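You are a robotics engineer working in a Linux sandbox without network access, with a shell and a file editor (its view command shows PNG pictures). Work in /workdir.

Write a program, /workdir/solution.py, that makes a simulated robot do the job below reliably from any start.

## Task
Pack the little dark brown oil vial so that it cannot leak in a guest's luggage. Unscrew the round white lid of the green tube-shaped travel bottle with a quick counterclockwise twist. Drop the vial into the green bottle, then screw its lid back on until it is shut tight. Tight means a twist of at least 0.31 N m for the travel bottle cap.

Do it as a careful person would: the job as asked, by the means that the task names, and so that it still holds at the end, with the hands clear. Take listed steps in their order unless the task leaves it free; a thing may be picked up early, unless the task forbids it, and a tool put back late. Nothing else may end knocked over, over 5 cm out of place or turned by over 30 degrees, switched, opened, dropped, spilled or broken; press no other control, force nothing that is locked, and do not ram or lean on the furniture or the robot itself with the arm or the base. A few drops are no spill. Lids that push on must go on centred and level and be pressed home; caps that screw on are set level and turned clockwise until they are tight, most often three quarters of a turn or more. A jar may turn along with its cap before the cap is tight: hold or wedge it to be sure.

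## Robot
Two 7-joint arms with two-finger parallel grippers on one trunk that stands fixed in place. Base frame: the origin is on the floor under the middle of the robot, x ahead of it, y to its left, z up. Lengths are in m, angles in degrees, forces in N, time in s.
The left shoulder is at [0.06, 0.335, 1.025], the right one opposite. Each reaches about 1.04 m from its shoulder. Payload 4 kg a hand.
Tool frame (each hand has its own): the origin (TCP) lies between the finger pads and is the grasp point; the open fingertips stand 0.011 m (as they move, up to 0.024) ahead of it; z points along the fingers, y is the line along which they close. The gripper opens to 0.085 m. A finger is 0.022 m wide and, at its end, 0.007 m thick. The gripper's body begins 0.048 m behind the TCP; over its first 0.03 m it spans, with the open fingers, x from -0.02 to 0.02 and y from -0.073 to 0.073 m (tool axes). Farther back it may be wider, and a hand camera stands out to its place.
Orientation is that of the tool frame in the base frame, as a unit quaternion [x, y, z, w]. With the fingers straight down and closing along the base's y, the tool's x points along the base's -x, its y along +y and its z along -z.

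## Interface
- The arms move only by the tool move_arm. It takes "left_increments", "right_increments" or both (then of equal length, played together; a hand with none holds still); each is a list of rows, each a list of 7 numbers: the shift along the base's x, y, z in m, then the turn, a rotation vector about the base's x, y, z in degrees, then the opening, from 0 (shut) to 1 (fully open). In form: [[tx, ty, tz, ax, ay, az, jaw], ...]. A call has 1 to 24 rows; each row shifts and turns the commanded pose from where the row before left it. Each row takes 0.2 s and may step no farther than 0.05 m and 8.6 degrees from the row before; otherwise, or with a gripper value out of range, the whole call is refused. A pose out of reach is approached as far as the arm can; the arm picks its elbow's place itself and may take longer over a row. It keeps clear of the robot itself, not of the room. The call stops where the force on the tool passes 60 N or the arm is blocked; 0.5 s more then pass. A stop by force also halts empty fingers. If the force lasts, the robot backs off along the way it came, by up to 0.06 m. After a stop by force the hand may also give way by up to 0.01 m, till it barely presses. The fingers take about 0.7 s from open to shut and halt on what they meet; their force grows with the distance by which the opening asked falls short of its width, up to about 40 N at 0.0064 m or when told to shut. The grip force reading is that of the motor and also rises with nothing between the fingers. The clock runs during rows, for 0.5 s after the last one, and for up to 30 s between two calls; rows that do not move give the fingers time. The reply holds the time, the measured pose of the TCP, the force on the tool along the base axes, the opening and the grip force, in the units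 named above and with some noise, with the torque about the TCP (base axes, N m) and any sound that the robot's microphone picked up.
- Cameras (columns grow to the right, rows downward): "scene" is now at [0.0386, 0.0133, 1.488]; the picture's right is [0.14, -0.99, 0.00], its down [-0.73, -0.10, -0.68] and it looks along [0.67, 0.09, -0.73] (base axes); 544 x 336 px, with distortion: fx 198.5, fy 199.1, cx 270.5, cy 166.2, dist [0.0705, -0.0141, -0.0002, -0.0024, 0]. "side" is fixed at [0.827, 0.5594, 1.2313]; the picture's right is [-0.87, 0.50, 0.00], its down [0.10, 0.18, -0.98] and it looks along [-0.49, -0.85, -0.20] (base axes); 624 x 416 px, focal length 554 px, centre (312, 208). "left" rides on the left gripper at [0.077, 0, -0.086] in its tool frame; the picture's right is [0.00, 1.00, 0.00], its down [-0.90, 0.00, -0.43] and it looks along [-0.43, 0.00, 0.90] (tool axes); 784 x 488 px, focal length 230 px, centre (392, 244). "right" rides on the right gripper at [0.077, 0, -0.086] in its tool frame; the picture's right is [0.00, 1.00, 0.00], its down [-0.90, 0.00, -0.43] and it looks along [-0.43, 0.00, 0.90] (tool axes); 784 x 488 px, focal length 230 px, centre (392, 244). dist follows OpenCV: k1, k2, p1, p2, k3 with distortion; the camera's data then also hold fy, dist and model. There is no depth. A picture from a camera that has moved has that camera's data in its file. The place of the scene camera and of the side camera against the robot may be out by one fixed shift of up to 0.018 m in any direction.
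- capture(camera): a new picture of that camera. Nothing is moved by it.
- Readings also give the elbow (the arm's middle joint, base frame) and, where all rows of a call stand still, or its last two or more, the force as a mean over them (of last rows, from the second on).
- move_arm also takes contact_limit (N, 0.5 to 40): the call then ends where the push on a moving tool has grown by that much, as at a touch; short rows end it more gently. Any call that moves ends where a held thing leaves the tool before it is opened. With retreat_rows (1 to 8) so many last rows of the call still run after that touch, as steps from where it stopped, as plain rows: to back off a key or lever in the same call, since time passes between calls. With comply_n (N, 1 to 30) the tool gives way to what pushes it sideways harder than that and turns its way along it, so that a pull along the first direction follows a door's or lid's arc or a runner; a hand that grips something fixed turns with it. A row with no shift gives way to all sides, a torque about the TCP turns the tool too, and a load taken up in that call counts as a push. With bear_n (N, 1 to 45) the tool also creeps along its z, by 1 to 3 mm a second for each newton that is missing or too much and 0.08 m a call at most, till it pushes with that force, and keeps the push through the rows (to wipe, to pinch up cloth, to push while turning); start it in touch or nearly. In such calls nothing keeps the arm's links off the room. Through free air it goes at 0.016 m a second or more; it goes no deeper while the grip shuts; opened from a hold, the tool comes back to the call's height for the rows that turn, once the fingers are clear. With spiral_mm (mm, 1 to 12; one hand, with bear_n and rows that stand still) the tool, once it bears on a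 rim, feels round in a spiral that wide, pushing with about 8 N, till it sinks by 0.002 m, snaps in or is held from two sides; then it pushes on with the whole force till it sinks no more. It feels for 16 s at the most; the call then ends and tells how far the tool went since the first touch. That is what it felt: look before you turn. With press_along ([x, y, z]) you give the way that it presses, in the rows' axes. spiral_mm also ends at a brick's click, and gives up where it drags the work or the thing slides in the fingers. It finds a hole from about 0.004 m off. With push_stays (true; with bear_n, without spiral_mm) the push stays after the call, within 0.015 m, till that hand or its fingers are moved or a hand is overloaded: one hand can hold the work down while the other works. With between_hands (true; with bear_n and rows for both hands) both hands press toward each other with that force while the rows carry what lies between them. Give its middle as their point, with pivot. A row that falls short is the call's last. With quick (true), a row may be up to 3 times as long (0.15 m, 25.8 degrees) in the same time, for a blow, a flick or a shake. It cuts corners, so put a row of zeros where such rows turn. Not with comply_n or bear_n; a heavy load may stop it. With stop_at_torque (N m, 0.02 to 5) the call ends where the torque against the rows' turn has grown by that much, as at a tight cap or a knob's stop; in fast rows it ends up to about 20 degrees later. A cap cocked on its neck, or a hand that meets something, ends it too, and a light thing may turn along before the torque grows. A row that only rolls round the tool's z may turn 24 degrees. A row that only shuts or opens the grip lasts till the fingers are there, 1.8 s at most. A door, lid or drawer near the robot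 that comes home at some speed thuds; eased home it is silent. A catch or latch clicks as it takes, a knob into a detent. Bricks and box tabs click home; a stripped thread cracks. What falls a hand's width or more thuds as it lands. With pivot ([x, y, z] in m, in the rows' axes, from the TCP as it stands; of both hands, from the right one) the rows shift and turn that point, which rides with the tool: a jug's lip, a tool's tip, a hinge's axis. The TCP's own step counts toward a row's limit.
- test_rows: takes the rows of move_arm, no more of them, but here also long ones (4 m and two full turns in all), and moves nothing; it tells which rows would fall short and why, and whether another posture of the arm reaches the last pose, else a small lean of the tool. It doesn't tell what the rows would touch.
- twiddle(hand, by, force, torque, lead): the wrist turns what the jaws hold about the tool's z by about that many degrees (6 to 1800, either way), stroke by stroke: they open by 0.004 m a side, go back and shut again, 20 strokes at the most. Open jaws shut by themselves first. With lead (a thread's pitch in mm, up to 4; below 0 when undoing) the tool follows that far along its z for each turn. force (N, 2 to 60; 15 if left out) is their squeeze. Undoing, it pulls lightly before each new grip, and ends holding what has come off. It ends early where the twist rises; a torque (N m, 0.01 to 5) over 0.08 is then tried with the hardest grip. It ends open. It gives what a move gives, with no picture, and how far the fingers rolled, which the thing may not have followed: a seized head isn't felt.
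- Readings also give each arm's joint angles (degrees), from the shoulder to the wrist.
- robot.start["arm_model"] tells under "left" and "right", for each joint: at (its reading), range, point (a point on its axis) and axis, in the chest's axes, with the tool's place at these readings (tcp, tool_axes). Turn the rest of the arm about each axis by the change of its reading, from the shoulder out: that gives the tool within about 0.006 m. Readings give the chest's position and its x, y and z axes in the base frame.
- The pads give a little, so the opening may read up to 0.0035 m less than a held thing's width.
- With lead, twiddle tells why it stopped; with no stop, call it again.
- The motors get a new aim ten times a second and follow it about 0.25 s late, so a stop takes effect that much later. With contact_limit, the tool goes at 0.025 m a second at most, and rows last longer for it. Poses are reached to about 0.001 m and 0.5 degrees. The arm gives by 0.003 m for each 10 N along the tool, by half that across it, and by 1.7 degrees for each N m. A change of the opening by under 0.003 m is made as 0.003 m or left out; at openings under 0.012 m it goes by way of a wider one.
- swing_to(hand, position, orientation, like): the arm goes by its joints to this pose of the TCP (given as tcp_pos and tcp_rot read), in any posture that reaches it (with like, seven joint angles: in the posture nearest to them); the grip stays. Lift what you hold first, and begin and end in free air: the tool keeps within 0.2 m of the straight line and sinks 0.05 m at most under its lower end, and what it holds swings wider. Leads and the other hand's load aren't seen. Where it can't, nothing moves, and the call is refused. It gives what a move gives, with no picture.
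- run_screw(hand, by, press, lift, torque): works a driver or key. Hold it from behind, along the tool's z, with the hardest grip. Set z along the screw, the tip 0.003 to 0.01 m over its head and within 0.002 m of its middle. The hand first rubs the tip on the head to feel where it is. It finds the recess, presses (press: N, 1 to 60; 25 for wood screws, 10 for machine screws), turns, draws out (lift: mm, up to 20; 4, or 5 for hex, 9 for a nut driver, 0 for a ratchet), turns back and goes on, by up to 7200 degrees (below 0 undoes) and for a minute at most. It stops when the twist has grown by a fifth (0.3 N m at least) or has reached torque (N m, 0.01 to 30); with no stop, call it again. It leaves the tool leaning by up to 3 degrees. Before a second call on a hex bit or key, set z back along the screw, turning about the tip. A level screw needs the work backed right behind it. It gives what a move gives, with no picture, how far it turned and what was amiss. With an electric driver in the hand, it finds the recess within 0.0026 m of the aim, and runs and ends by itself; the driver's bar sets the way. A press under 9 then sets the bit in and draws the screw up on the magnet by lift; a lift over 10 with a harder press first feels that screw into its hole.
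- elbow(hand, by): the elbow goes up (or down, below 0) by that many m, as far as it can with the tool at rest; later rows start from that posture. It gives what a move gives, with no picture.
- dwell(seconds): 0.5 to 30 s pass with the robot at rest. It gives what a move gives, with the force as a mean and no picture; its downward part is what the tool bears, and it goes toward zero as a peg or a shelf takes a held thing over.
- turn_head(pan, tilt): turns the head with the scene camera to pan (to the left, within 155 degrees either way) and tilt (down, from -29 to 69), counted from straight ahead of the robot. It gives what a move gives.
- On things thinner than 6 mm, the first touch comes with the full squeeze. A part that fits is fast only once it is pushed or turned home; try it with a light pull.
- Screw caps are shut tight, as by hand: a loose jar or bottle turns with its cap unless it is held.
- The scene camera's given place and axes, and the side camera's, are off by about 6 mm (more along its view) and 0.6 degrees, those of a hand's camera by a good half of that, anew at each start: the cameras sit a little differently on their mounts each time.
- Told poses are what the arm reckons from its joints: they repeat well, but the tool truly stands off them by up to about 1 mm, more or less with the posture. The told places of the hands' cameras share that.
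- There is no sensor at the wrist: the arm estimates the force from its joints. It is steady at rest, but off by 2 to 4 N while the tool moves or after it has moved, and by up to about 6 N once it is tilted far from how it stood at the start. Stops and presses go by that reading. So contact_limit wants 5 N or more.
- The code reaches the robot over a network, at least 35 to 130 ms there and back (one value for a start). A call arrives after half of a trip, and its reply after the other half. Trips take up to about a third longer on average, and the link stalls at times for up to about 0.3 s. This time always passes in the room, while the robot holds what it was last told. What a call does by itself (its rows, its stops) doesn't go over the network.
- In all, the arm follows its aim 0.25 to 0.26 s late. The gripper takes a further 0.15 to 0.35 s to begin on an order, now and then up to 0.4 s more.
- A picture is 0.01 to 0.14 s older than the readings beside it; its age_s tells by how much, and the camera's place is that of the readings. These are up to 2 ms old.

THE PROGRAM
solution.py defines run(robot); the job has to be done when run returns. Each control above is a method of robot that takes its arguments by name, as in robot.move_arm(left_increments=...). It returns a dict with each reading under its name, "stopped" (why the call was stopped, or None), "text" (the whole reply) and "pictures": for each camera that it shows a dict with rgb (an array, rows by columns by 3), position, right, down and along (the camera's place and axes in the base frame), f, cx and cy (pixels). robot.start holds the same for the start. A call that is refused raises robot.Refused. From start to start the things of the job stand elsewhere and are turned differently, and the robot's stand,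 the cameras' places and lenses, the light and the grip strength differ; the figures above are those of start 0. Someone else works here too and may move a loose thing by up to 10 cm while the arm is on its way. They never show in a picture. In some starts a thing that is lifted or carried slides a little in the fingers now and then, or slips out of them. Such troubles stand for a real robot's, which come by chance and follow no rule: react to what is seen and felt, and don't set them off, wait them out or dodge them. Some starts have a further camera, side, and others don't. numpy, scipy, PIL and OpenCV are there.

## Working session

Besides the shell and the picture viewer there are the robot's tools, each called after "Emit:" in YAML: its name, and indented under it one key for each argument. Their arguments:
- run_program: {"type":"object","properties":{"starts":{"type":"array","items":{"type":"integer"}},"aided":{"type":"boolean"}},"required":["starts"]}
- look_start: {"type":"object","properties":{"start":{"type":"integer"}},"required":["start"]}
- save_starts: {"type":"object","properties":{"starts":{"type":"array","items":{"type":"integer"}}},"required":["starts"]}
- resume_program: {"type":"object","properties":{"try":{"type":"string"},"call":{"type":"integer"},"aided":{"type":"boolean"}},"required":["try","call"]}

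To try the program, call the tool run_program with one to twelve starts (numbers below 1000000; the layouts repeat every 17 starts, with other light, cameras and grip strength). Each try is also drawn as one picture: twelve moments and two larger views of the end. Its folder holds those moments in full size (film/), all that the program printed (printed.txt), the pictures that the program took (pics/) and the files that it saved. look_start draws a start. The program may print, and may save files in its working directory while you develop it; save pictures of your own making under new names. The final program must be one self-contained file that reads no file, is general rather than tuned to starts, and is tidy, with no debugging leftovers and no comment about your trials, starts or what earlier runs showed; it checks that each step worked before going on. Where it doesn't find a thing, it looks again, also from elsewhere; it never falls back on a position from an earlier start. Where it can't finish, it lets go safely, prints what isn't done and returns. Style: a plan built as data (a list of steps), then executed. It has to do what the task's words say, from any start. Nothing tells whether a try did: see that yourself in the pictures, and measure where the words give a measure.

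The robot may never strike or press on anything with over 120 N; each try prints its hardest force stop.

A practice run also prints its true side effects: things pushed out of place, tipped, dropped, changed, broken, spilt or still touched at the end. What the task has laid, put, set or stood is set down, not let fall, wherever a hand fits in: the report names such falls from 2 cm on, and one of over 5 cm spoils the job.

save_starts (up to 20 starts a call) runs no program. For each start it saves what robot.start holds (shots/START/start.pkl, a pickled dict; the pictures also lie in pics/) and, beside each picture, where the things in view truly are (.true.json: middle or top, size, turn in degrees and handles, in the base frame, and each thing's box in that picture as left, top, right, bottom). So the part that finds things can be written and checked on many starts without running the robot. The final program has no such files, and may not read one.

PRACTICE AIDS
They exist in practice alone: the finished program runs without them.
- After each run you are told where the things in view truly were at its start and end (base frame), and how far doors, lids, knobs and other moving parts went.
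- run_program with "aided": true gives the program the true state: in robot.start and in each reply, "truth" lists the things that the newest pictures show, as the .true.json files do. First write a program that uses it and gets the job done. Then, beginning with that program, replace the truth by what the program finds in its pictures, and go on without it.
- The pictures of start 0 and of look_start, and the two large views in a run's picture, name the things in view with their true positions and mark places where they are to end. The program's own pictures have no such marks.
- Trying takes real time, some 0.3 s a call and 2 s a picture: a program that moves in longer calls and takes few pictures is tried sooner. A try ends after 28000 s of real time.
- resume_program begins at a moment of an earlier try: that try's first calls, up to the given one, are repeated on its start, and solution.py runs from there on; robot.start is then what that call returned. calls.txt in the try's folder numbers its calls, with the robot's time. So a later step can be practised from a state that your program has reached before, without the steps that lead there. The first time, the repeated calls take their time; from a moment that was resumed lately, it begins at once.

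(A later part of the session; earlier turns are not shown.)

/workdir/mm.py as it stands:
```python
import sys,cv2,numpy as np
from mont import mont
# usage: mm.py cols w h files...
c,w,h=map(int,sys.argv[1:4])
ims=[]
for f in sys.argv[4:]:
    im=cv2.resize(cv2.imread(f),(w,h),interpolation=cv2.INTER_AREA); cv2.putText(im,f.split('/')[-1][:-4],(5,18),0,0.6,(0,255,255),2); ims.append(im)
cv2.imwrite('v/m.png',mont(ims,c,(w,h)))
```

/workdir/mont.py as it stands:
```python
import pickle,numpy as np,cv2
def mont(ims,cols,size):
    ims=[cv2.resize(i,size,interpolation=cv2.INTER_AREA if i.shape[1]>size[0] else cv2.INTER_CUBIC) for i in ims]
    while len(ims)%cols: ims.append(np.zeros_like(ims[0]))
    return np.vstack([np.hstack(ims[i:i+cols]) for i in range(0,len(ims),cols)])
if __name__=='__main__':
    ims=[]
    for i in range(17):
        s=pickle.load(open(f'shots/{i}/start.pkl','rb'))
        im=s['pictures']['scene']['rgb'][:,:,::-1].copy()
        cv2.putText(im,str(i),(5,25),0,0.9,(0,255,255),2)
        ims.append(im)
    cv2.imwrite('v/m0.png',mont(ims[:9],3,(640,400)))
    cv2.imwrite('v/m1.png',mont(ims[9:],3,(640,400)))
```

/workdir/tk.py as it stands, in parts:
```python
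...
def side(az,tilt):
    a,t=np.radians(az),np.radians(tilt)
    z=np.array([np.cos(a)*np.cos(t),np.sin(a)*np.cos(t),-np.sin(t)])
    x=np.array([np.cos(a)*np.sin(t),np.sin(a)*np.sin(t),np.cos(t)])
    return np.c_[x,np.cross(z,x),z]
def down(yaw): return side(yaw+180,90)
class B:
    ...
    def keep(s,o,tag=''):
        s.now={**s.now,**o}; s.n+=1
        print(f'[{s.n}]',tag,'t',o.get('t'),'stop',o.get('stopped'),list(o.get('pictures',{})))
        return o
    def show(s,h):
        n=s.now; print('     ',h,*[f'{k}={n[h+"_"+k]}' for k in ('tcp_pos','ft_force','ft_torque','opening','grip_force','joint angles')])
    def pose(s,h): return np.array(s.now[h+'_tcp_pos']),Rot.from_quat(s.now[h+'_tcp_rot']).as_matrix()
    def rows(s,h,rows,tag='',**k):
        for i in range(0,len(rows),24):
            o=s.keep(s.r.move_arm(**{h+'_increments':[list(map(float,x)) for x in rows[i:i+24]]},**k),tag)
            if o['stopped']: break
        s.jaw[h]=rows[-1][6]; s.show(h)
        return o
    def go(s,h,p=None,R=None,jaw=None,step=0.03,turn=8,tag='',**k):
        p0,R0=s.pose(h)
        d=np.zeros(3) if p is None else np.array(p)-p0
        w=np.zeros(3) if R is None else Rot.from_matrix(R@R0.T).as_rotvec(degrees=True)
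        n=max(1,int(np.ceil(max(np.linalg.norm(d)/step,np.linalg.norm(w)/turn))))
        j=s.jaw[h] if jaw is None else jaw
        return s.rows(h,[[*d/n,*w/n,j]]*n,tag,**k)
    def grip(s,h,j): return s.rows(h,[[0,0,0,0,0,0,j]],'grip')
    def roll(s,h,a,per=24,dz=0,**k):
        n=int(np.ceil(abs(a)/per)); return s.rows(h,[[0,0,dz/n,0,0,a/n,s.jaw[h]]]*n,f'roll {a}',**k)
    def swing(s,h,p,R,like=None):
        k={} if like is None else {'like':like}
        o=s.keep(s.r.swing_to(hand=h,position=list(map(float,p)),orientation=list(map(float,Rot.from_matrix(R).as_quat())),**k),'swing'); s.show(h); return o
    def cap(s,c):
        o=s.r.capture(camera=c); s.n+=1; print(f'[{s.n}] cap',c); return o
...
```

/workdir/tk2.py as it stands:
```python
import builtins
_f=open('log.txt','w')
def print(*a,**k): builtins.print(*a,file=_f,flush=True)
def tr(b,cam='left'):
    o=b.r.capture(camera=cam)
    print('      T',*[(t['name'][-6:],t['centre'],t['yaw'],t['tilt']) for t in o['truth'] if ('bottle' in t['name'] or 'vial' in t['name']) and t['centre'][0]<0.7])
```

```bash
cd /workdir; cat runs/006_start10/log.txt | cut -c1-130; ls runs/006_start10/pics | tail -8
```

```text
[1]  t 52.7 stop None []
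[2]  t 54.5 stop None []
      right tcp_pos=[0.5389, 0.1187, 0.9723] ft_force=[3.3, 0.5, -2.0] ft_torque=[0.2, 0.08, -0.05] opening=0.0407 grip_force=39.2
      T ('bottle', [0.537, 0.121, 0.909], 42.0, 0) ('l vial', [0.538, -0.086, 0.891], 167.0, 0) ('le cap', [0.537, 0.12, 0.959], 1
[3]  t 56.3 stop None []
      right tcp_pos=[0.5383, 0.1192, 0.9741] ft_force=[3.7, 4.3, -0.3] ft_torque=[-0.31, 0.09, -0.08] opening=0.0407 grip_force=38
      T ('bottle', [0.537, 0.12, 0.909], 41.0, 0) ('l vial', [0.538, -0.086, 0.891], 167.0, 0) ('le cap', [0.536, 0.119, 0.96], 40
[4]  t 58.2 stop None []
      right tcp_pos=[0.5382, 0.1199, 0.9766] ft_force=[3.9, 3.0, 0.9] ft_torque=[0.08, 0.18, -0.01] opening=0.0407 grip_force=38.5
      T ('bottle', [0.537, 0.12, 0.909], 41.0, 0) ('l vial', [0.538, -0.086, 0.891], 167.0, 0) ('le cap', [0.536, 0.119, 0.963], 7
[5]  t 60.1 stop None []
      right tcp_pos=[0.5385, 0.1188, 0.9793] ft_force=[0.5, 1.9, -0.9] ft_torque=[-0.37, 0.03, -0.05] opening=0.0407 grip_force=38
      T ('bottle', [0.538, 0.121, 0.909], 42.0, 0) ('l vial', [0.538, -0.086, 0.891], 167.0, 0) ('le cap', [0.537, 0.116, 0.966], 
[6]  t 62.0 stop None []
      right tcp_pos=[0.5384, 0.118, 0.9811] ft_force=[0.5, 0.1, -1.2] ft_torque=[0.02, -0.04, -0.07] opening=0.0407 grip_force=38.
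      T ('bottle', [0.538, 0.121, 0.909], 42.0, 0) ('l vial', [0.538, -0.086, 0.891], 167.0, 0) ('le cap', [0.538, 0.115, 0.968], 
[7]  t 63.8 stop None []
      right tcp_pos=[0.5384, 0.1185, 0.9837] ft_force=[1.9, 1.0, 1.9] ft_torque=[-0.22, 0.29, -0.13] opening=0.0407 grip_force=38.
      T ('bottle', [0.538, 0.121, 0.909], 42.0, 0) ('l vial', [0.538, -0.086, 0.891], 167.0, 0) ('le cap', [0.54, 0.116, 0.97], 16
[8]  t 65.7 stop None []
      right tcp_pos=[0.5384, 0.1183, 0.986] ft_force=[1.2, 0.6, -0.6] ft_torque=[-0.11, 0.09, -0.04] opening=0.0407 grip_force=38.
      T ('bottle', [0.538, 0.121, 0.909], 42.0, 0) ('l vial', [0.538, -0.086, 0.891], 167.0, 0) ('le cap', [0.541, 0.117, 0.973], 
[9]  t 67.6 stop None []
      right tcp_pos=[0.5379, 0.1182, 0.9889] ft_force=[0.8, -1.9, -0.3] ft_torque=[0.23, 0.16, 0.01] opening=0.0407 grip_force=38.
      T ('bottle', [0.538, 0.121, 0.909], 42.0, 0) ('l vial', [0.538, -0.086, 0.891], 167.0, 0) ('le cap', [0.541, 0.118, 0.976], 
[10]  t 69.5 stop None []
      right tcp_pos=[0.5379, 0.1184, 0.9905] ft_force=[-0.4, -1.2, -0.7] ft_torque=[0.11, -0.19, 0.0] opening=0.0407 grip_force=39
      T ('bottle', [0.538, 0.121, 0.909], 42.0, 0) ('l vial', [0.538, -0.086, 0.891], 167.0, 0) ('le cap', [0.54, 0.12, 0.977], -1
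[11]  t 70.5 stop None []
      right tcp_pos=[0.5374, 0.1182, 1.0217] ft_force=[0.8, 0.4, -1.7] ft_torque=[-0.04, 0.12, 0.05] opening=0.0407 grip_force=38.
      T ('bottle', [0.538, 0.121, 0.909], 42.0, 0) ('l vial', [0.538, -0.086, 0.891], 167.0, 0) ('le cap', [0.54, 0.119, 1.009], -
      T ('bottle', [0.538, 0.121, 0.909], 42.0, 0) ('l vial', [0.538, -0.086, 0.891], 167.0, 0) ('le cap', [0.54, 0.12, 1.008], -1
064_left.json
064_left.png
066_left.json
066_left.png
068_left.json
068_left.png
069_right.json
069_right.png
```

```bash
cd /workdir; python3 mm.py 2 784 488 runs/006_start10/pics/{068_left,069_right}.png; python3 -c "
import cv2,numpy as np
a=cv2.imread('runs/006_start10/pics/068_left.png')[40:340,262:522];b=cv2.imread('runs/006_start10/pics/069_right.png')[130:430,262:522];c=cv2.imread('runs/006_start10/pics/064_left.png')[40:340,262:522]
cv2.imwrite('v/m.png',cv2.resize(np.hstack([a,c,b]),None,fx=2.2,fy=2.2,interpolation=cv2.INTER_CUBIC))"
```

```text
(no output)
```

View /workdir/v/m.png

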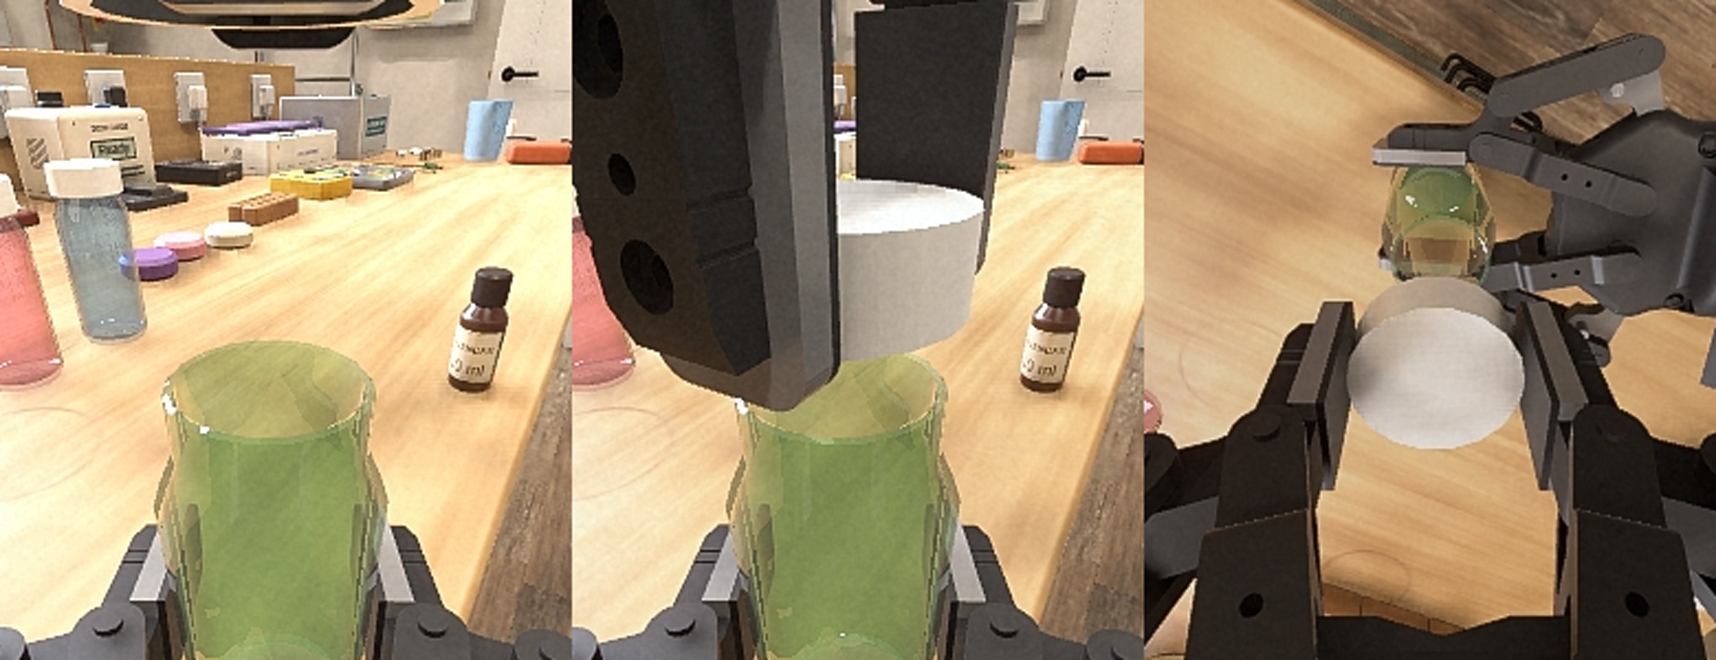

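```bash
cd /workdir; cat runs/006_start10/calls.txt | tail -4 | tr '\n' ';'; tail -4 runs/006_start10/log.txt | cut -c100-
cat > e1.py <<'E'
def run(robot):
    b=B(robot); b.jaw['left']=0; b.jaw['right']=0
    b.keep(robot.dwell(seconds=0.5)); b.show('right')
    o=b.cap('left'); T=o['truth']
    bt=np.array([t for t in T if t['name']=='travel bottle' and t['centre'][0]<0.7][0]['centre'])
    cp=np.array([t for t in T if t['name']=='travel bottle cap' and t['centre'][0]<0.7][0]['centre'])
    p=b.pose('right')[0]; off=cp-p; print(off)
    b.go('right',[*(bt-off)[:2],0.972-off[2]]); tr(b)
    o=b.go('right',[*(bt-off)[:2],0.950-off[2]],step=0.002,contact_limit=6); tr(b)
    piv=[float(off[0]),float(off[1]),0.]
    for i in range(8):
        R=b.pose('right')[1]
        if i==0: R0=R
        piv=(R@R0.T@off); piv[2]=0
        o=b.rows('right',[[0,0,0,0,0,-7.5,0]]*6+[[0]*7]*2,bear_n=6,stop_at_torque=0.45,pivot=list(map(float,piv))); tr(b)
        print('   |',[l for l in o['text'].split('\n') if ':' not in l[:22]])
        if o['stopped']: break
    b.keep(robot.dwell(seconds=1)); b.show('right'); b.show('left')
E
cat tk.py tk2.py e1.py > solution.py
```

```text
50 69.6 s capture;51 70.5 s move_arm;52 70.6 s capture;53 70.7 s capture;
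] opening=0.0407 grip_force=38.8 joint angles=[41.1, 56.8, -11.6, 20.0, 9.7, 103.7, 164.2]
e cap', [0.54, 0.119, 1.009], -109.0, 1)
e cap', [0.54, 0.12, 1.008], -109.0, 1)
```

Emit:
resume_program:
  try: "006_start10"
  call: 51
  aided: true

```text
start 10: the program ran to its end; ended at 95 s after 23 calls; force stops 0; side effects: travel bottle is still touched; travel bottle/cap is still touched; picture: runs/007_start10/film.png
truly, at the start (base frame, m): travel bottle middle [0.538, 0.119, 0.908], turned 35.0 degrees; lavender oil vial middle [0.538, -0.086, 0.891], turned 167.0 degrees; travel bottle cap middle [0.538, 0.119, 0.953], turned 35.0 degrees; alarm test key middle [0.645, 0.386, 0.896], slid to -0.0 (shut 0.0, open 0.003); travel bottle cap middle [0.76, -0.04, 0.953], turned 90.0 degrees; smoke alarm middle [0.66, 0.4, 0.877], turned -100.0 degrees; travel bottle cap middle [0.76, 0.03, 0.953], turned 90.0 degrees
truly, at the end (base frame, m): travel bottle middle [0.538, 0.121, 0.909], turned 42.0 degrees; lavender oil vial middle [0.538, -0.086, 0.891], turned 167.0 degrees; travel bottle cap middle [0.538, 0.121, 0.954], turned -106.0 degrees; travel bottle middle [0.76, 0.03, 0.908], turned 90.0 degrees; travel bottle cap middle [0.76, 0.03, 0.953], turned 90.0 degrees; travel bottle middle [0.76, -0.04, 0.908], turned 90.0 degrees; travel bottle cap middle [0.76, -0.04, 0.953], turned 90.0 degrees; spare cells drawer middle [0.697, 0.202, 0.684], slid to 0.0 (shut 0.0, open 0.304); alarm test key middle [0.645, 0.386, 0.896], slid to -0.0 (shut 0.0, open 0.003); smoke alarm middle [0.66, 0.4, 0.877], turned -100.0 degrees; light bulb middle [0.89, 0.21, 0.907], turned 90.0 degrees; light bulb middle [0.89, 0.27, 0.907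], turned 90.0 degrees; bulb rack middle [0.89, 0.27, 0.872], turned -90.0 degrees; plain soap round middle [0.83, -0.15, 0.869], turned 90.0 degrees; light bulb middle [0.89, 0.33, 0.907], turned 90.0 degrees; tap parts drawer middle [0.697, 0.202, 0.512], slid to 0.0 (shut 0.0, open 0.304)
truly, parts that move: alarm test key slides from 0 (shut) to 3 (open) mm: -0 at the start, -0 to -0 on the way, -0 at the end; spare cells drawer slides from 0 (shut) to 304 (open) mm: 0 at the start, 0 to 0 on the way, 0 at the end; tap parts drawer slides from 0 (shut) to 304 (open) mm: 0 at the start, 0 to 0 on the way, 0 at the end
```

```bash
cd /workdir; cat runs/007_start10/log.txt | sed "s/('l vial'[^)]*)//; s/grip_force.*angles=//"
```

```text
[1]  t 71.4 stop None []
      right tcp_pos=[0.5382, 0.1184, 1.0209] ft_force=[0.9, 0.4, -1.7] ft_torque=[-0.08, 0.08, 0.09] opening=0.0403 [41.2, 57.2, -11.6, 19.3, 9.9, 104.2, 164.2]
[2] cap left
[ 0.0018  0.0016 -0.0129]
[3]  t 72.5 stop None []
      right tcp_pos=[0.5359, 0.1196, 0.9854] ft_force=[2.1, 0.4, -0.1] ft_torque=[-0.09, 0.25, -0.03] opening=0.0403 [40.3, 55.0, -12.2, 30.6, 9.9, 95.1, 162.9]
      T ('bottle', [0.538, 0.121, 0.909], 42.0, 0)  ('le cap', [0.538, 0.121, 0.973], -106.0, 0)
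[4]  t 74.8 stop stopped in row 8 (right hand): the force on the tool changed by as much as was asked; the commanded pose now lies on the row's line, as far along as the tool got []
      right tcp_pos=[0.5363, 0.1195, 0.9769] ft_force=[2.6, 0.3, 0.8] ft_torque=[-0.18, 0.37, 0.13] opening=0.0403 [40.1, 55.1, -12.3, 32.0, 10.0, 93.7, 162.7]
      T ('bottle', [0.538, 0.121, 0.909], 42.0, 0)  ('le cap', [0.539, 0.121, 0.964], -106.0, 0)
[5]  t 77.1 stop None []
      right tcp_pos=[0.5358, 0.1206, 0.9767] ft_force=[0.3, -1.4, 4.7] ft_torque=[-0.13, 0.1, 0.03] opening=0.0403 [41.5, 54.3, -6.1, 33.2, 4.5, 92.6, 119.6]
      T ('bottle', [0.538, 0.121, 0.909], 42.0, 0)  ('le cap', [0.538, 0.12, 0.964], -151.0, 0)
   | ["right joints allow a turn about the tool's z of: [310.0, -60.0]"]
[6]  t 79.4 stop None []
      right tcp_pos=[0.5368, 0.1225, 0.9769] ft_force=[0.8, -1.7, 5.1] ft_torque=[0.06, 0.14, 0.02] opening=0.0403 [43.3, 54.3, 0.5, 32.9, -0.8, 92.6, 76.1]
      T ('bottle', [0.538, 0.121, 0.909], 42.0, 0)  ('le cap', [0.538, 0.12, 0.964], 164.0, 0)
   | ["right joints allow a turn about the tool's z of: [260.0, -100.0]"]
[7]  t 81.7 stop None []
      right tcp_pos=[0.5384, 0.1236, 0.9687] ft_force=[0.6, 1.3, 6.2] ft_torque=[-0.5, 0.16, 0.14] opening=0.0403 [45.2, 54.7, 7.0, 33.5, -5.9, 91.8, 33.1]
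      T ('bottle', [0.538, 0.121, 0.909], 42.0, 0)  ('le cap', [0.538, 0.121, 0.956], 119.0, 0)
   | ["right joints allow a turn about the tool's z of: [220.0, -150.0]"]
[8]  t 83.9 stop None []
      right tcp_pos=[0.54, 0.1227, 0.9684] ft_force=[1.4, 0.0, 6.2] ft_torque=[-0.32, 0.34, 0.11] opening=0.0403 [46.9, 54.8, 13.7, 33.7, -11.1, 91.9, -9.9]
      T ('bottle', [0.538, 0.121, 0.909], 42.0, 0)  ('le cap', [0.538, 0.121, 0.955], 74.0, 0)
   | ["right joints allow a turn about the tool's z of: [170.0, -200.0]"]
[9]  t 86.2 stop None []
      right tcp_pos=[0.5403, 0.1208, 0.9678] ft_force=[1.0, -0.2, 4.9] ft_torque=[-0.14, 0.38, 0.09] opening=0.0403 [48.6, 54.9, 20.3, 34.2, -16.2, 92.3, -53.2]
      T ('bottle', [0.538, 0.121, 0.909], 42.0, 0)  ('le cap', [0.538, 0.121, 0.955], 29.0, 0)
   | ["right joints allow a turn about the tool's z of: [130.0, -240.0]"]
[10]  t 88.5 stop None []
      right tcp_pos=[0.5392, 0.1195, 0.9671] ft_force=[1.2, -0.1, 3.9] ft_torque=[-0.25, 0.38, 0.03] opening=0.0403 [50.2, 55.1, 26.6, 34.8, -21.4, 92.9, -96.2]
      T ('bottle', [0.538, 0.122, 0.909], 42.0, 0)  ('le cap', [0.538, 0.122, 0.954], -16.0, 0)
   | ["right joints allow a turn about the tool's z of: [80.0, -290.0]"]
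[11]  t 90.8 stop None []
      right tcp_pos=[0.5371, 0.1191, 0.9666] ft_force=[1.9, -2.3, 5.6] ft_torque=[0.14, 0.46, 0.06] opening=0.0403 [52.2, 55.3, 32.9, 35.9, -26.4, 93.2, -139.3]
      T ('bottle', [0.538, 0.122, 0.909], 42.0, 0)  ('le cap', [0.538, 0.122, 0.954], -61.0, 0)
   | ["right joints allow a turn about the tool's z of: [40.0, -330.0]"]
[12]  t 93.0 stop None []
      right tcp_pos=[0.5356, 0.1193, 0.9664] ft_force=[0.6, 0.4, -1.5] ft_torque=[-0.52, 0.4, -0.02] opening=0.0403 [58.1, 60.9, 64.2, 35.1, -53.0, 101.1, -177.0]
      T ('bottle', [0.538, 0.121, 0.909], 42.0, 1)  ('le cap', [0.538, 0.12, 0.954], -106.0, 1)
   | ["right joints allow a turn about the tool's z of: [0.0, -360.0]"]
[13]  t 94.7 stop None []
      right tcp_pos=[0.5356, 0.1195, 0.9665] ft_force=[-0.7, 0.8, -1.5] ft_torque=[-0.36, 0.38, 0.01] opening=0.0403 [58.9, 62.1, 70.0, 35.3, -58.1, 102.7, -175.8]
      left tcp_pos=[0.5387, 0.1191, 0.9052] ft_force=[-0.3, -3.7, 2.7] ft_torque=[0.45, -0.05, 0.28] opening=0.0403 [-24.6, 56.5, -20.4, 127.2, 70.4, -64.4, 8.1]
```

```bash
cd /workdir; cat runs/007_start10/calls.txt | tail -2 | tr '\n' ';'
cat > e1.py <<'E'
def run(robot):
    b=B(robot); b.jaw['left']=0; b.jaw['right']=0
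    b.keep(robot.dwell(seconds=0.5))
    b.grip('right',0.6)
    b.roll('right',240)
    b.go('right',[0.538,0.121,0.970],down(180+np.degrees(np.arctan2(*b.pose('right')[1][1::-1,0]))))
    b.grip('right',0); tr(b)
    for i in range(16):
        o=b.rows('right',[[0,0,-0.00005,0,0,-4,0]]*2+[[0]*7]*3); b.show('left'); tr(b)
        if o['right_ft_torque'][2]>0.9: break
E
cat tk.py tk2.py e1.py > solution.py
```

```text
73 93.1 s capture;74 94.7 s dwell;
```

Emit:
resume_program:
  try: "007_start10"
  call: 74
  aided: true

```text
start 10: the program ran to its end; ended at 116 s after 20 calls; force stops 0; side effects: travel bottle is still touched; travel bottle/cap is still touched; picture: runs/008_start10/film.png
truly, at the start (base frame, m): travel bottle middle [0.538, 0.119, 0.908], turned 35.0 degrees; lavender oil vial middle [0.538, -0.086, 0.891], turned 167.0 degrees; travel bottle cap middle [0.538, 0.119, 0.953], turned 35.0 degrees; alarm test key middle [0.645, 0.386, 0.896], slid to -0.0 (shut 0.0, open 0.003); travel bottle cap middle [0.76, -0.04, 0.953], turned 90.0 degrees; smoke alarm middle [0.66, 0.4, 0.877], turned -100.0 degrees; travel bottle cap middle [0.76, 0.03, 0.953], turned 90.0 degrees
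truly, at the end (base frame, m): travel bottle middle [0.538, 0.121, 0.909], turned 40.0 degrees; lavender oil vial middle [0.538, -0.086, 0.891], turned 167.0 degrees; travel bottle cap middle [0.538, 0.121, 0.953], turned -145.0 degrees; travel bottle middle [0.76, 0.03, 0.908], turned 90.0 degrees; travel bottle cap middle [0.76, 0.03, 0.953], turned 90.0 degrees; travel bottle middle [0.76, -0.04, 0.908], turned 90.0 degrees; travel bottle cap middle [0.76, -0.04, 0.953], turned 90.0 degrees; spare cells drawer middle [0.697, 0.202, 0.684], slid to 0.0 (shut 0.0, open 0.304); alarm test key middle [0.645, 0.386, 0.896], slid to -0.0 (shut 0.0, open 0.003); smoke alarm middle [0.66, 0.4, 0.877], turned -100.0 degrees; light bulb middle [0.89, 0.21, 0.907], turned 90.0 degrees; light bulb middle [0.89, 0.27, 0.907], turned 90.0 degrees; bulb rack middle [0.89, 0.27, 0.872], turned -90.0 degrees; plain soap round middle [0.83, -0.15, 0.869], turned 90.0 degrees; light bulb middle [0.89, 0.33, 0.907], turned 90.0 degrees; tap parts drawer middle [0.697, 0.202, 0.512], slid to 0.0 (shut 0.0, open 0.304)
truly, parts that move: alarm test key slides from 0 (shut) to 3 (open) mm: -0 at the start, -0 to -0 on the way, -0 at the end; spare cells drawer slides from 0 (shut) to 304 (open) mm: 0 at the start, 0 to 0 on the way, 0 at the end; tap parts drawer slides from 0 (shut) to 304 (open) mm: 0 at the start, 0 to 0 on the way, 0 at the end
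```

```bash
cd /workdir; cat runs/008_start10/log.txt | sed "s/('l vial'[^)]*)//; s/grip_force.*angles=.*,//; s/tcp_pos=//; s/ft_//g; s/stop None \[\]//; s/  */ /g; s/left \[[^]]*\]/L/" | tr -d '\n' | sed 's/\[\([0-9]*\)\] /\n\1/g'
```

```text
1t 95.8 
2grip t 97.0  right [0.5358, 0.1197, 0.9677] force=[-0.4, -0.2, 0.2] torque=[0.06, -0.13, 0.04] opening=0.0513 -175.1]
3roll 240 t 101.4  right [0.5359, 0.1195, 0.9682] force=[0.4, 1.1, -2.2] torque=[-0.22, 0.1, -0.11] opening=0.0513 33.9]
4t 102.2  right [0.5378, 0.1214, 0.9687] force=[0.4, 1.2, -1.2] torque=[-0.2, 0.01, 0.05] opening=0.0513 34.7]
5grip t 104.0  right [0.5378, 0.1213, 0.9689] force=[0.2, 1.3, -1.0] torque=[-0.16, -0.01, 0.0] opening=0.0407 34.7] T ('bottle', [0.538, 0.121, 0.909], 42.0, 0) ('le cap', [0.538, 0.121, 0.953], -106.0, 0)
6t 105.7  right [0.5377, 0.1212, 0.9688] force=[1.0, -1.2, 0.0] torque=[0.15, 0.06, -0.05] opening=0.0407 27.3] L force=[-1.2, -4.3, 0.7] torque=[0.13, -0.04, 0.4] opening=0.0403 7.7] T ('bottle', [0.538, 0.121, 0.909], 42.0, 0) ('le cap', [0.538, 0.121, 0.953], -113.0, 0)
7t 107.4  right [0.5378, 0.1212, 0.9687] force=[0.7, -0.1, 0.6] torque=[0.0, 0.12, 0.15] opening=0.0407 19.8] L force=[-0.8, -3.9, 0.8] torque=[0.14, -0.04, 0.23] opening=0.0403 7.3] T ('bottle', [0.538, 0.121, 0.909], 41.0, 0) ('le cap', [0.538, 0.121, 0.953], -121.0, 0)
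8t 109.1  right [0.5376, 0.1211, 0.9686] force=[0.5, -0.8, 1.0] torque=[0.03, 0.12, 0.3] opening=0.0407 12.4] L force=[-1.0, -4.3, 1.0] torque=[0.12, -0.03, 0.08] opening=0.0403 6.9] T ('bottle', [0.538, 0.121, 0.909], 41.0, 0) ('le cap', [0.538, 0.121, 0.953], -129.0, 0)
9t 110.8  right [0.5376, 0.1212, 0.9686] force=[-0.2, -0.8, 0.7] torque=[-0.14, 0.0, 0.48] opening=0.0407 5.0] L force=[-0.6, -3.7, 1.1] torque=[0.13, 0.05, -0.17] opening=0.0403 6.5] T ('bottle', [0.538, 0.121, 0.909], 41.0, 0) ('le cap', [0.538, 0.121, 0.953], -137.0, 0)
10t 112.4  right [0.5375, 0.1211, 0.9685] force=[0.7, -1.2, 0.0] torque=[0.07, 0.08, 0.52] opening=0.0407 -2.7] L force=[-0.7, -3.8, 1.5] torque=[0.16, 0.04, -0.21] opening=0.0403 6.4] T ('bottle', [0.538, 0.121, 0.909], 41.0, 0) ('le cap', [0.537, 0.121, 0.953], -144.0, 0)
11t 114.1  right [0.5378, 0.1211, 0.9686] force=[2.3, 2.7, -1.7] torque=[-0.11, 0.14, 0.71] opening=0.0403 -10.0] L force=[-2.2, -4.9, 1.7] torque=[0.05, -0.06, -0.42] opening=0.0403 6.1] T ('bottle', [0.537, 0.12, 0.909], 40.0, 0) ('le cap', [0.537, 0.12, 0.953], -145.0, 0)
12t 115.8  right [0.5371, 0.1207, 0.9687] force=[0.6, -0.3, 0.8] torque=[-0.1, 0.32, 0.92] opening=0.0395 -17.7] L force=[1.1, -2.8, 1.8] torque=[-0.09, 0.13, -0.79] opening=0.0403 5.5] T ('bottle', [0.538, 0.121, 0.909], 40.0, 0) ('le cap', [0.538, 0.121, 0.953], -145.0, 0)
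```

```bash
cd /workdir; python3 -c "
import cv2,numpy as np
ims=[]
for f in ['runs/003_start10/pics/014_right.png','runs/002_start10/pics/004_left.png','shots/0/pics/000_right.png']:
    a=cv2.imread(f)[265:425,232:552]
    a=(255*(a/255.)**0.6).astype(np.uint8)
    ims.append(cv2.resize(a,None,fx=3,fy=3,interpolation=cv2.INTER_CUBIC))
cv2.imwrite('v/m.png',np.vstack(ims[:2]))"
```

```text
(no output)
```

View /workdir/v/m.png

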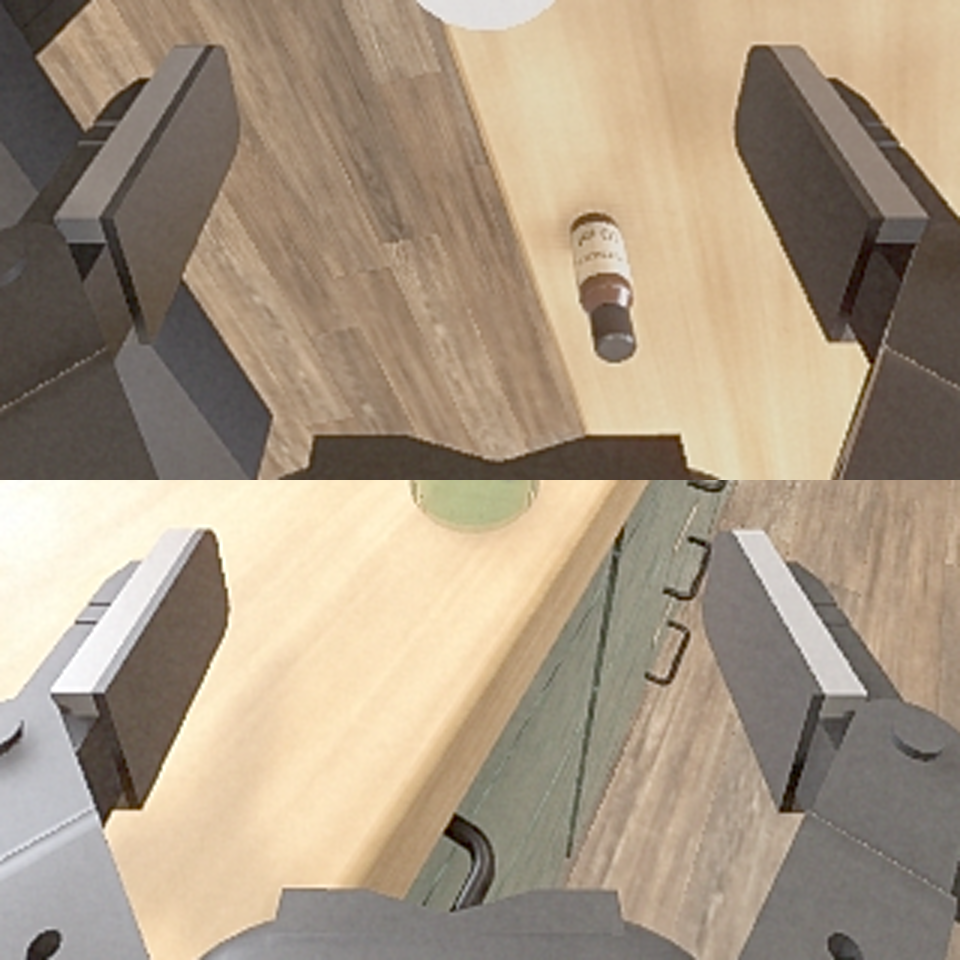

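```bash
cd /workdir; cat >> tk2.py <<'E'
DATA=[]
def snap(b,cam,tag):
    o=b.r.capture(camera=cam)
    DATA.append(dict(tag=tag,cam=cam,pic=o['pictures'][cam],truth=o.get('truth'),now={k:v for k,v in b.now.items() if k not in('pictures','text','truth')}))
    pickle.dump(DATA,open('data.pkl','wb'))
    return o
E
cat > e1.py <<'E'
def top(az,lean): return side(az+180,90+lean)
def run(robot):
    b=B(robot)
    b.keep(robot.turn_head(pan=0,tilt=46))
    for h,p,R,like in (('left',[0.42,0.36,1.06],side(-50,25),[-45,35,-10,130,85,-60,10]),('right',[0.5,-0.33,1.15],top(0,15),[0,10,0,80,0,75,170])):
        try: b.swing(h,p,R,like)
        except robot.Refused as e: print('REFUSED',h,e)
    for c in ('scene','left','right'): snap(b,c,'A')
    b.go('right',[0.5,-0.05,1.13],top(20,15))
    snap(b,'right','B')
    b.go('right',[0.6,-0.2,1.0],top(100,0))
    snap(b,'right','C')
E
cat tk.py tk2.py e1.py > solution.py
```

```text
(no output)
```

Emit:
run_program:
  starts: [17,18,19,20,21,22]
  aided: true

```text
start 17: the program ran to its end; ended at 20 s after 10 calls; force stops 0; side effects: none; picture: runs/009_start17/film.png
truly, at the start (base frame, m): travel bottle middle [0.667, -0.002, 0.908], turned -36.0 degrees; lavender oil vial middle [0.522, -0.149, 0.891], turned -8.0 degrees; travel bottle cap middle [0.667, -0.002, 0.953], turned -36.0 degrees; travel bottle cap middle [0.734, 0.03, 0.953], turned 90.0 degrees; travel bottle cap middle [0.734, -0.04, 0.953], turned 90.0 degrees
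truly, at the end (base frame, m): travel bottle middle [0.667, -0.002, 0.908], turned -36.0 degrees; lavender oil vial middle [0.522, -0.149, 0.891], turned -8.0 degrees; travel bottle cap middle [0.667, -0.002, 0.953], turned -36.0 degrees; travel bottle cap middle [0.734, -0.04, 0.953], turned 90.0 degrees; travel bottle middle [0.734, -0.04, 0.908], turned 90.0 degrees; travel bottle cap middle [0.734, 0.03, 0.953], turned 90.0 degrees; alarm test key middle [0.645, 0.387, 0.896], slid to -0.0 (shut 0.0, open 0.003); travel bottle middle [0.734, 0.03, 0.908], turned 90.0 degrees; smoke alarm middle [0.66, 0.4, 0.877], turned -100.0 degrees; plain soap round middle [0.83, -0.15, 0.869], turned 90.0 degrees; plain soap round middle [0.845, -0.21, 0.869], turned 90.0 degrees; plain soap round middle [0.83, -0.27, 0.869], turned 90.0 degrees
truly, parts that move: alarm test key slides from 0 (shut) to 3 (open) mm: -0 at the start, -0 to -0 on the way, -0 at the end

start 18: the program ran to its end; ended at 21 s after 10 calls; force stops 0; side effects: none; picture: runs/009_start18/film.png
truly, at the start (base frame, m): travel bottle middle [0.626, -0.023, 0.908], turned -169.0 degrees; lavender oil vial middle [0.651, -0.076, 0.891], turned 175.0 degrees; travel bottle cap middle [0.626, -0.023, 0.953], turned -169.0 degrees; travel bottle cap middle [0.749, 0.03, 0.953], turned 90.0 degrees; alarm test key middle [0.595, 0.387, 0.896], slid to -0.0 (shut 0.0, open 0.003)
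truly, at the end (base frame, m): travel bottle middle [0.626, -0.023, 0.908], turned -169.0 degrees; lavender oil vial middle [0.651, -0.076, 0.891], turned 175.0 degrees; travel bottle cap middle [0.626, -0.023, 0.953], turned -169.0 degrees; travel bottle cap middle [0.749, -0.04, 0.953], turned 90.0 degrees; alarm test key middle [0.595, 0.387, 0.896], slid to -0.0 (shut 0.0, open 0.003); travel bottle middle [0.749, -0.04, 0.908], turned 90.0 degrees; smoke alarm middle [0.61, 0.4, 0.877], turned -100.0 degrees; travel bottle cap middle [0.749, 0.03, 0.953], turned 90.0 degrees; plain soap round middle [0.78, -0.15, 0.869], turned 90.0 degrees; travel bottle middle [0.749, 0.03, 0.908], turned 90.0 degrees; plain soap round middle [0.795, -0.21, 0.869], turned 90.0 degrees; plain soap round middle [0.78, -0.27, 0.869], turned 90.0 degrees; card stand middle [0.819, -0.4, 0.871], turned 90.0 degrees; light bulb middle [0.84, 0.33, 0.907], turned 90.0 degrees
truly, parts that move: alarm test key slides from 0 (shut) to 3 (open) mm: -0 at the start, -0 to -0 on the way, -0 at the end

start 19: the program ran to its end; ended at 19 s after 10 calls; force stops 0; side effects: none; picture: runs/009_start19/film.png
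truly, at the start (base frame, m): travel bottle middle [0.669, 0.055, 0.908], turned -155.0 degrees; lavender oil vial middle [0.57, -0.164, 0.891], turned 88.0 degrees; travel bottle cap middle [0.669, 0.055, 0.953], turned -155.0 degrees; alarm test key middle [0.645, 0.387, 0.896], slid to -0.0 (shut 0.0, open 0.003); smoke alarm middle [0.66, 0.4, 0.877], turned -100.0 degrees
truly, at the end (base frame, m): travel bottle middle [0.669, 0.055, 0.908], turned -155.0 degrees; lavender oil vial middle [0.57, -0.164, 0.891], turned 88.0 degrees; travel bottle cap middle [0.669, 0.055, 0.953], turned -155.0 degrees; alarm test key middle [0.645, 0.387, 0.896], slid to -0.0 (shut 0.0, open 0.003); travel bottle cap middle [0.823, -0.04, 0.953], turned 90.0 degrees; smoke alarm middle [0.66, 0.4, 0.877], turned -100.0 degrees; travel bottle middle [0.823, -0.04, 0.908], turned 90.0 degrees; travel bottle cap middle [0.823, 0.03, 0.953], turned 90.0 degrees; plain soap round middle [0.83, -0.15, 0.869], turned 90.0 degrees; travel bottle middle [0.823, 0.03, 0.908], turned 90.0 degrees; plain soap round middle [0.845, -0.21, 0.869], turned 90.0 degrees; plain soap round middle [0.83, -0.27, 0.869], turned 90.0 degrees
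truly, parts that move: alarm test key slides from 0 (shut) to 3 (open) mm: -0 at the start, -0 to -0 on the way, -0 at the end

start 20: the program ran to its end; ended at 20 s after 10 calls; force stops 0; side effects: none; picture: runs/009_start20/film.png
truly, at the start (base frame, m): travel bottle middle [0.56, -0.024, 0.908], turned 74.0 degrees; lavender oil vial middle [0.514, -0.182, 0.891], turned 9.0 degrees; travel bottle cap middle [0.56, -0.024, 0.953], turned 74.0 degrees; travel bottle cap middle [0.697, -0.09, 0.953], turned 90.0 degrees; travel bottle cap middle [0.697, -0.02, 0.953], turned 90.0 degrees; travel bottle middle [0.697, -0.09, 0.908], turned 90.0 degrees; travel bottle middle [0.697, -0.02, 0.908], turned 90.0 degrees
truly, at the end (base frame, m): travel bottle middle [0.56, -0.024, 0.908], turned 74.0 degrees; lavender oil vial middle [0.514, -0.182, 0.891], turned 9.0 degrees; travel bottle cap middle [0.56, -0.024, 0.953], turned 74.0 degrees; travel bottle cap middle [0.697, -0.09, 0.953], turned 90.0 degrees; travel bottle cap middle [0.697, -0.02, 0.953], turned 90.0 degrees; travel bottle middle [0.697, -0.09, 0.908], turned 90.0 degrees; travel bottle middle [0.697, -0.02, 0.908], turned 90.0 degrees; alarm test key middle [0.645, 0.336, 0.896], slid to -0.0 (shut 0.0, open 0.003); smoke alarm middle [0.66, 0.35, 0.877], turned -100.0 degrees; plain soap round middle [0.83, -0.2, 0.869], turned 90.0 degrees; plain soap round middle [0.845, -0.26, 0.869], turned 90.0 degrees; plain soap round middle [0.83, -0.32, 0.869], turned 90.0 degrees; shampoo refill pump middle [0.969, -0.03, 1.023], slid to -0.0 (shut 0.0, open 0.016)
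truly, parts that move: alarm test key slides from 0 (shut) to 3 (open) mm: -0 at the start, -0 to -0 on the way, -0 at the end; shampoo refill pump slides from 0 (shut) to 16 (open) mm: -0 at the start, -0 to -0 on the way, -0 at the end

start 21: the program ran to its end; ended at 24 s after 10 calls; force stops 0; side effects: none; picture: runs/009_start21/film.png
truly, at the start (base frame, m): travel bottle middle [0.586, 0.228, 0.908], turned -171.0 degrees; lavender oil vial middle [0.634, -0.039, 0.891], turned -51.0 degrees; travel bottle cap middle [0.586, 0.228, 0.953], turned -171.0 degrees; alarm test key middle [0.645, 0.436, 0.896], slid to -0.0 (shut 0.0, open 0.003)
truly, at the end (base frame, m): travel bottle middle [0.586, 0.228, 0.908], turned -171.0 degrees; lavender oil vial middle [0.634, -0.039, 0.891], turned -51.0 degrees; travel bottle cap middle [0.586, 0.228, 0.953], turned -171.0 degrees; alarm test key middle [0.645, 0.436, 0.896], slid to -0.0 (shut 0.0, open 0.003); smoke alarm middle [0.66, 0.45, 0.877], turned -100.0 degrees; plain soap round middle [0.83, -0.1, 0.869], turned 90.0 degrees; plain soap round middle [0.83, -0.22, 0.869], turned 90.0 degrees; plain soap round middle [0.845, -0.16, 0.869], turned 90.0 degrees; card stand middle [0.869, -0.35, 0.871], turned 90.0 degrees; spare soaps drawer middle [0.697, -0.33, 0.684], slid to 0.0 (shut 0.0, open 0.304); travel bottle cap middle [0.968, 0.01, 0.953], turned 90.0 degrees
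truly, parts that move: alarm test key slides from 0 (shut) to 3 (open) mm: -0 at the start, -0 to -0 on the way, -0 at the end; spare soaps drawer slides from 0 (shut) to 304 (open) mm: 0 at the start, 0 to 0 on the way, 0 at the end

start 22: the program ran to its end; ended at 23 s after 10 calls; force stops 0; side effects: none; picture: runs/009_start22/film.png
truly, at the start (base frame, m): travel bottle middle [0.78, 0.06, 0.908], turned 9.0 degrees; lavender oil vial middle [0.669, -0.167, 0.891], turned 44.0 degrees
truly, at the end (base frame, m): travel bottle middle [0.78, 0.06, 0.908], turned 9.0 degrees; lavender oil vial middle [0.669, -0.167, 0.891], turned 44.0 degrees; alarm test key middle [0.645, 0.436, 0.896], slid to -0.0 (shut 0.0, open 0.003); travel bottle cap middle [0.78, 0.06, 0.953], turned 9.0 degrees; smoke alarm middle [0.66, 0.45, 0.877], turned -100.0 degrees; plain soap round middle [0.83, -0.1, 0.869], turned 90.0 degrees; plain soap round middle [0.83, -0.22, 0.869], turned 90.0 degrees; plain soap round middle [0.845, -0.16, 0.869], turned 90.0 degrees; travel bottle cap middle [0.932, 0.01, 0.953], turned 90.0 degrees; card stand middle [0.869, -0.35, 0.871], turned 90.0 degrees; travel bottle middle [0.932, 0.01, 0.908], turned 90.0 degrees; travel bottle cap middle [0.932, 0.08, 0.953], turned 90.0 degrees; spare soaps drawer middle [0.697, -0.33, 0.684], slid to 0.0 (shut 0.0, open 0.304)
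truly, parts that move: alarm test key slides from 0 (shut) to 3 (open) mm: -0 at the start, -0 to -0 on the way, -0 at the end; spare soaps drawer slides from 0 (shut) to 304 (open) mm: 0 at the start, 0 to 0 on the way, 0 at the end
```

```bash
cd /workdir; grep -h -i -E "refused|swing" -A1 runs/009_*/log.txt | grep -v '^--' | sed 's/ft_force.*angles//' | grep -v swing | head -12; cat > dv.py <<'E'
import sys,pickle,cv2,numpy as np
from mont import mont
# dv.py cols w h run:idx,idx ...
c,w,h=map(int,sys.argv[1:4]); ims=[]
for a in sys.argv[4:]:
    r,ix=a.split(':'); D=pickle.load(open(f'runs/{r}/data.pkl','rb'))
    for i in ix.split(','):
        d=D[int(i)]; im=cv2.resize(d['pic']['rgb'][:,:,::-1],(w,h),interpolation=cv2.INTER_AREA); cv2.putText(im,f"{r[9:]} {i} {d['tag']} {d['cam']}",(5,18),0,0.6,(0,255,255),2); ims.append(im)
cv2.imwrite('v/m.png',mont(ims,c,(w,h)))
E
python3 dv.py 4 480 300 009_start17:0,1,2,3 009_start21:0,1,2,3 009_start22:0,1,2,3
```

```text
      left tcp_pos=[0.42, 0.36, 1.0595] =[-45.3, 14.2, 10.3, 126.3, 115.8, -81.9, -37.6]
      right tcp_pos=[0.4999, -0.3303, 1.1501] =[-29.2, 8.6, -34.8, 81.5, 6.3, 76.7, 174.8]
      left tcp_pos=[0.4203, 0.3601, 1.0601] =[-44.6, 14.1, 11.1, 126.3, 115.7, -82.1, -37.8]
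      right tcp_pos=[0.5001, -0.3304, 1.1493] =[-27.5, 8.4, -32.5, 81.6, 5.7, 76.6, 175.4]
      left tcp_pos=[0.4197, 0.3603, 1.0601] =[-47.8, 14.0, 7.3, 126.3, 116.0, -81.1, -38.2]
      right tcp_pos=[0.5, -0.3302, 1.1499] =[-27.3, 8.3, -32.2, 81.8, 5.7, 76.4, 175.1]
      left tcp_pos=[0.4199, 0.3602, 1.0599] =[-43.6, 14.2, 12.5, 126.4, 115.6, -82.4, -37.5]
      right tcp_pos=[0.4999, -0.3303, 1.1503] =[-28.7, 8.5, -33.9, 81.6, 5.9, 76.6, 175.1]
      left tcp_pos=[0.4201, 0.3603, 1.0595] =[-46.1, 14.1, 9.4, 126.4, 115.7, -81.5, -37.9]
      right tcp_pos=[0.5003, -0.33, 1.1499] =[-26.6, 8.2, -31.4, 81.7, 5.3, 76.4, 175.5]
      left tcp_pos=[0.4196, 0.3603, 1.06] =[-43.4, 14.1, 12.6, 126.4, 115.6, -82.4, -37.7]
      right tcp_pos=[0.4997, -0.3306, 1.1499] =[-29.0, 8.5, -34.4, 81.7, 6.1, 76.5, 175.1]
```

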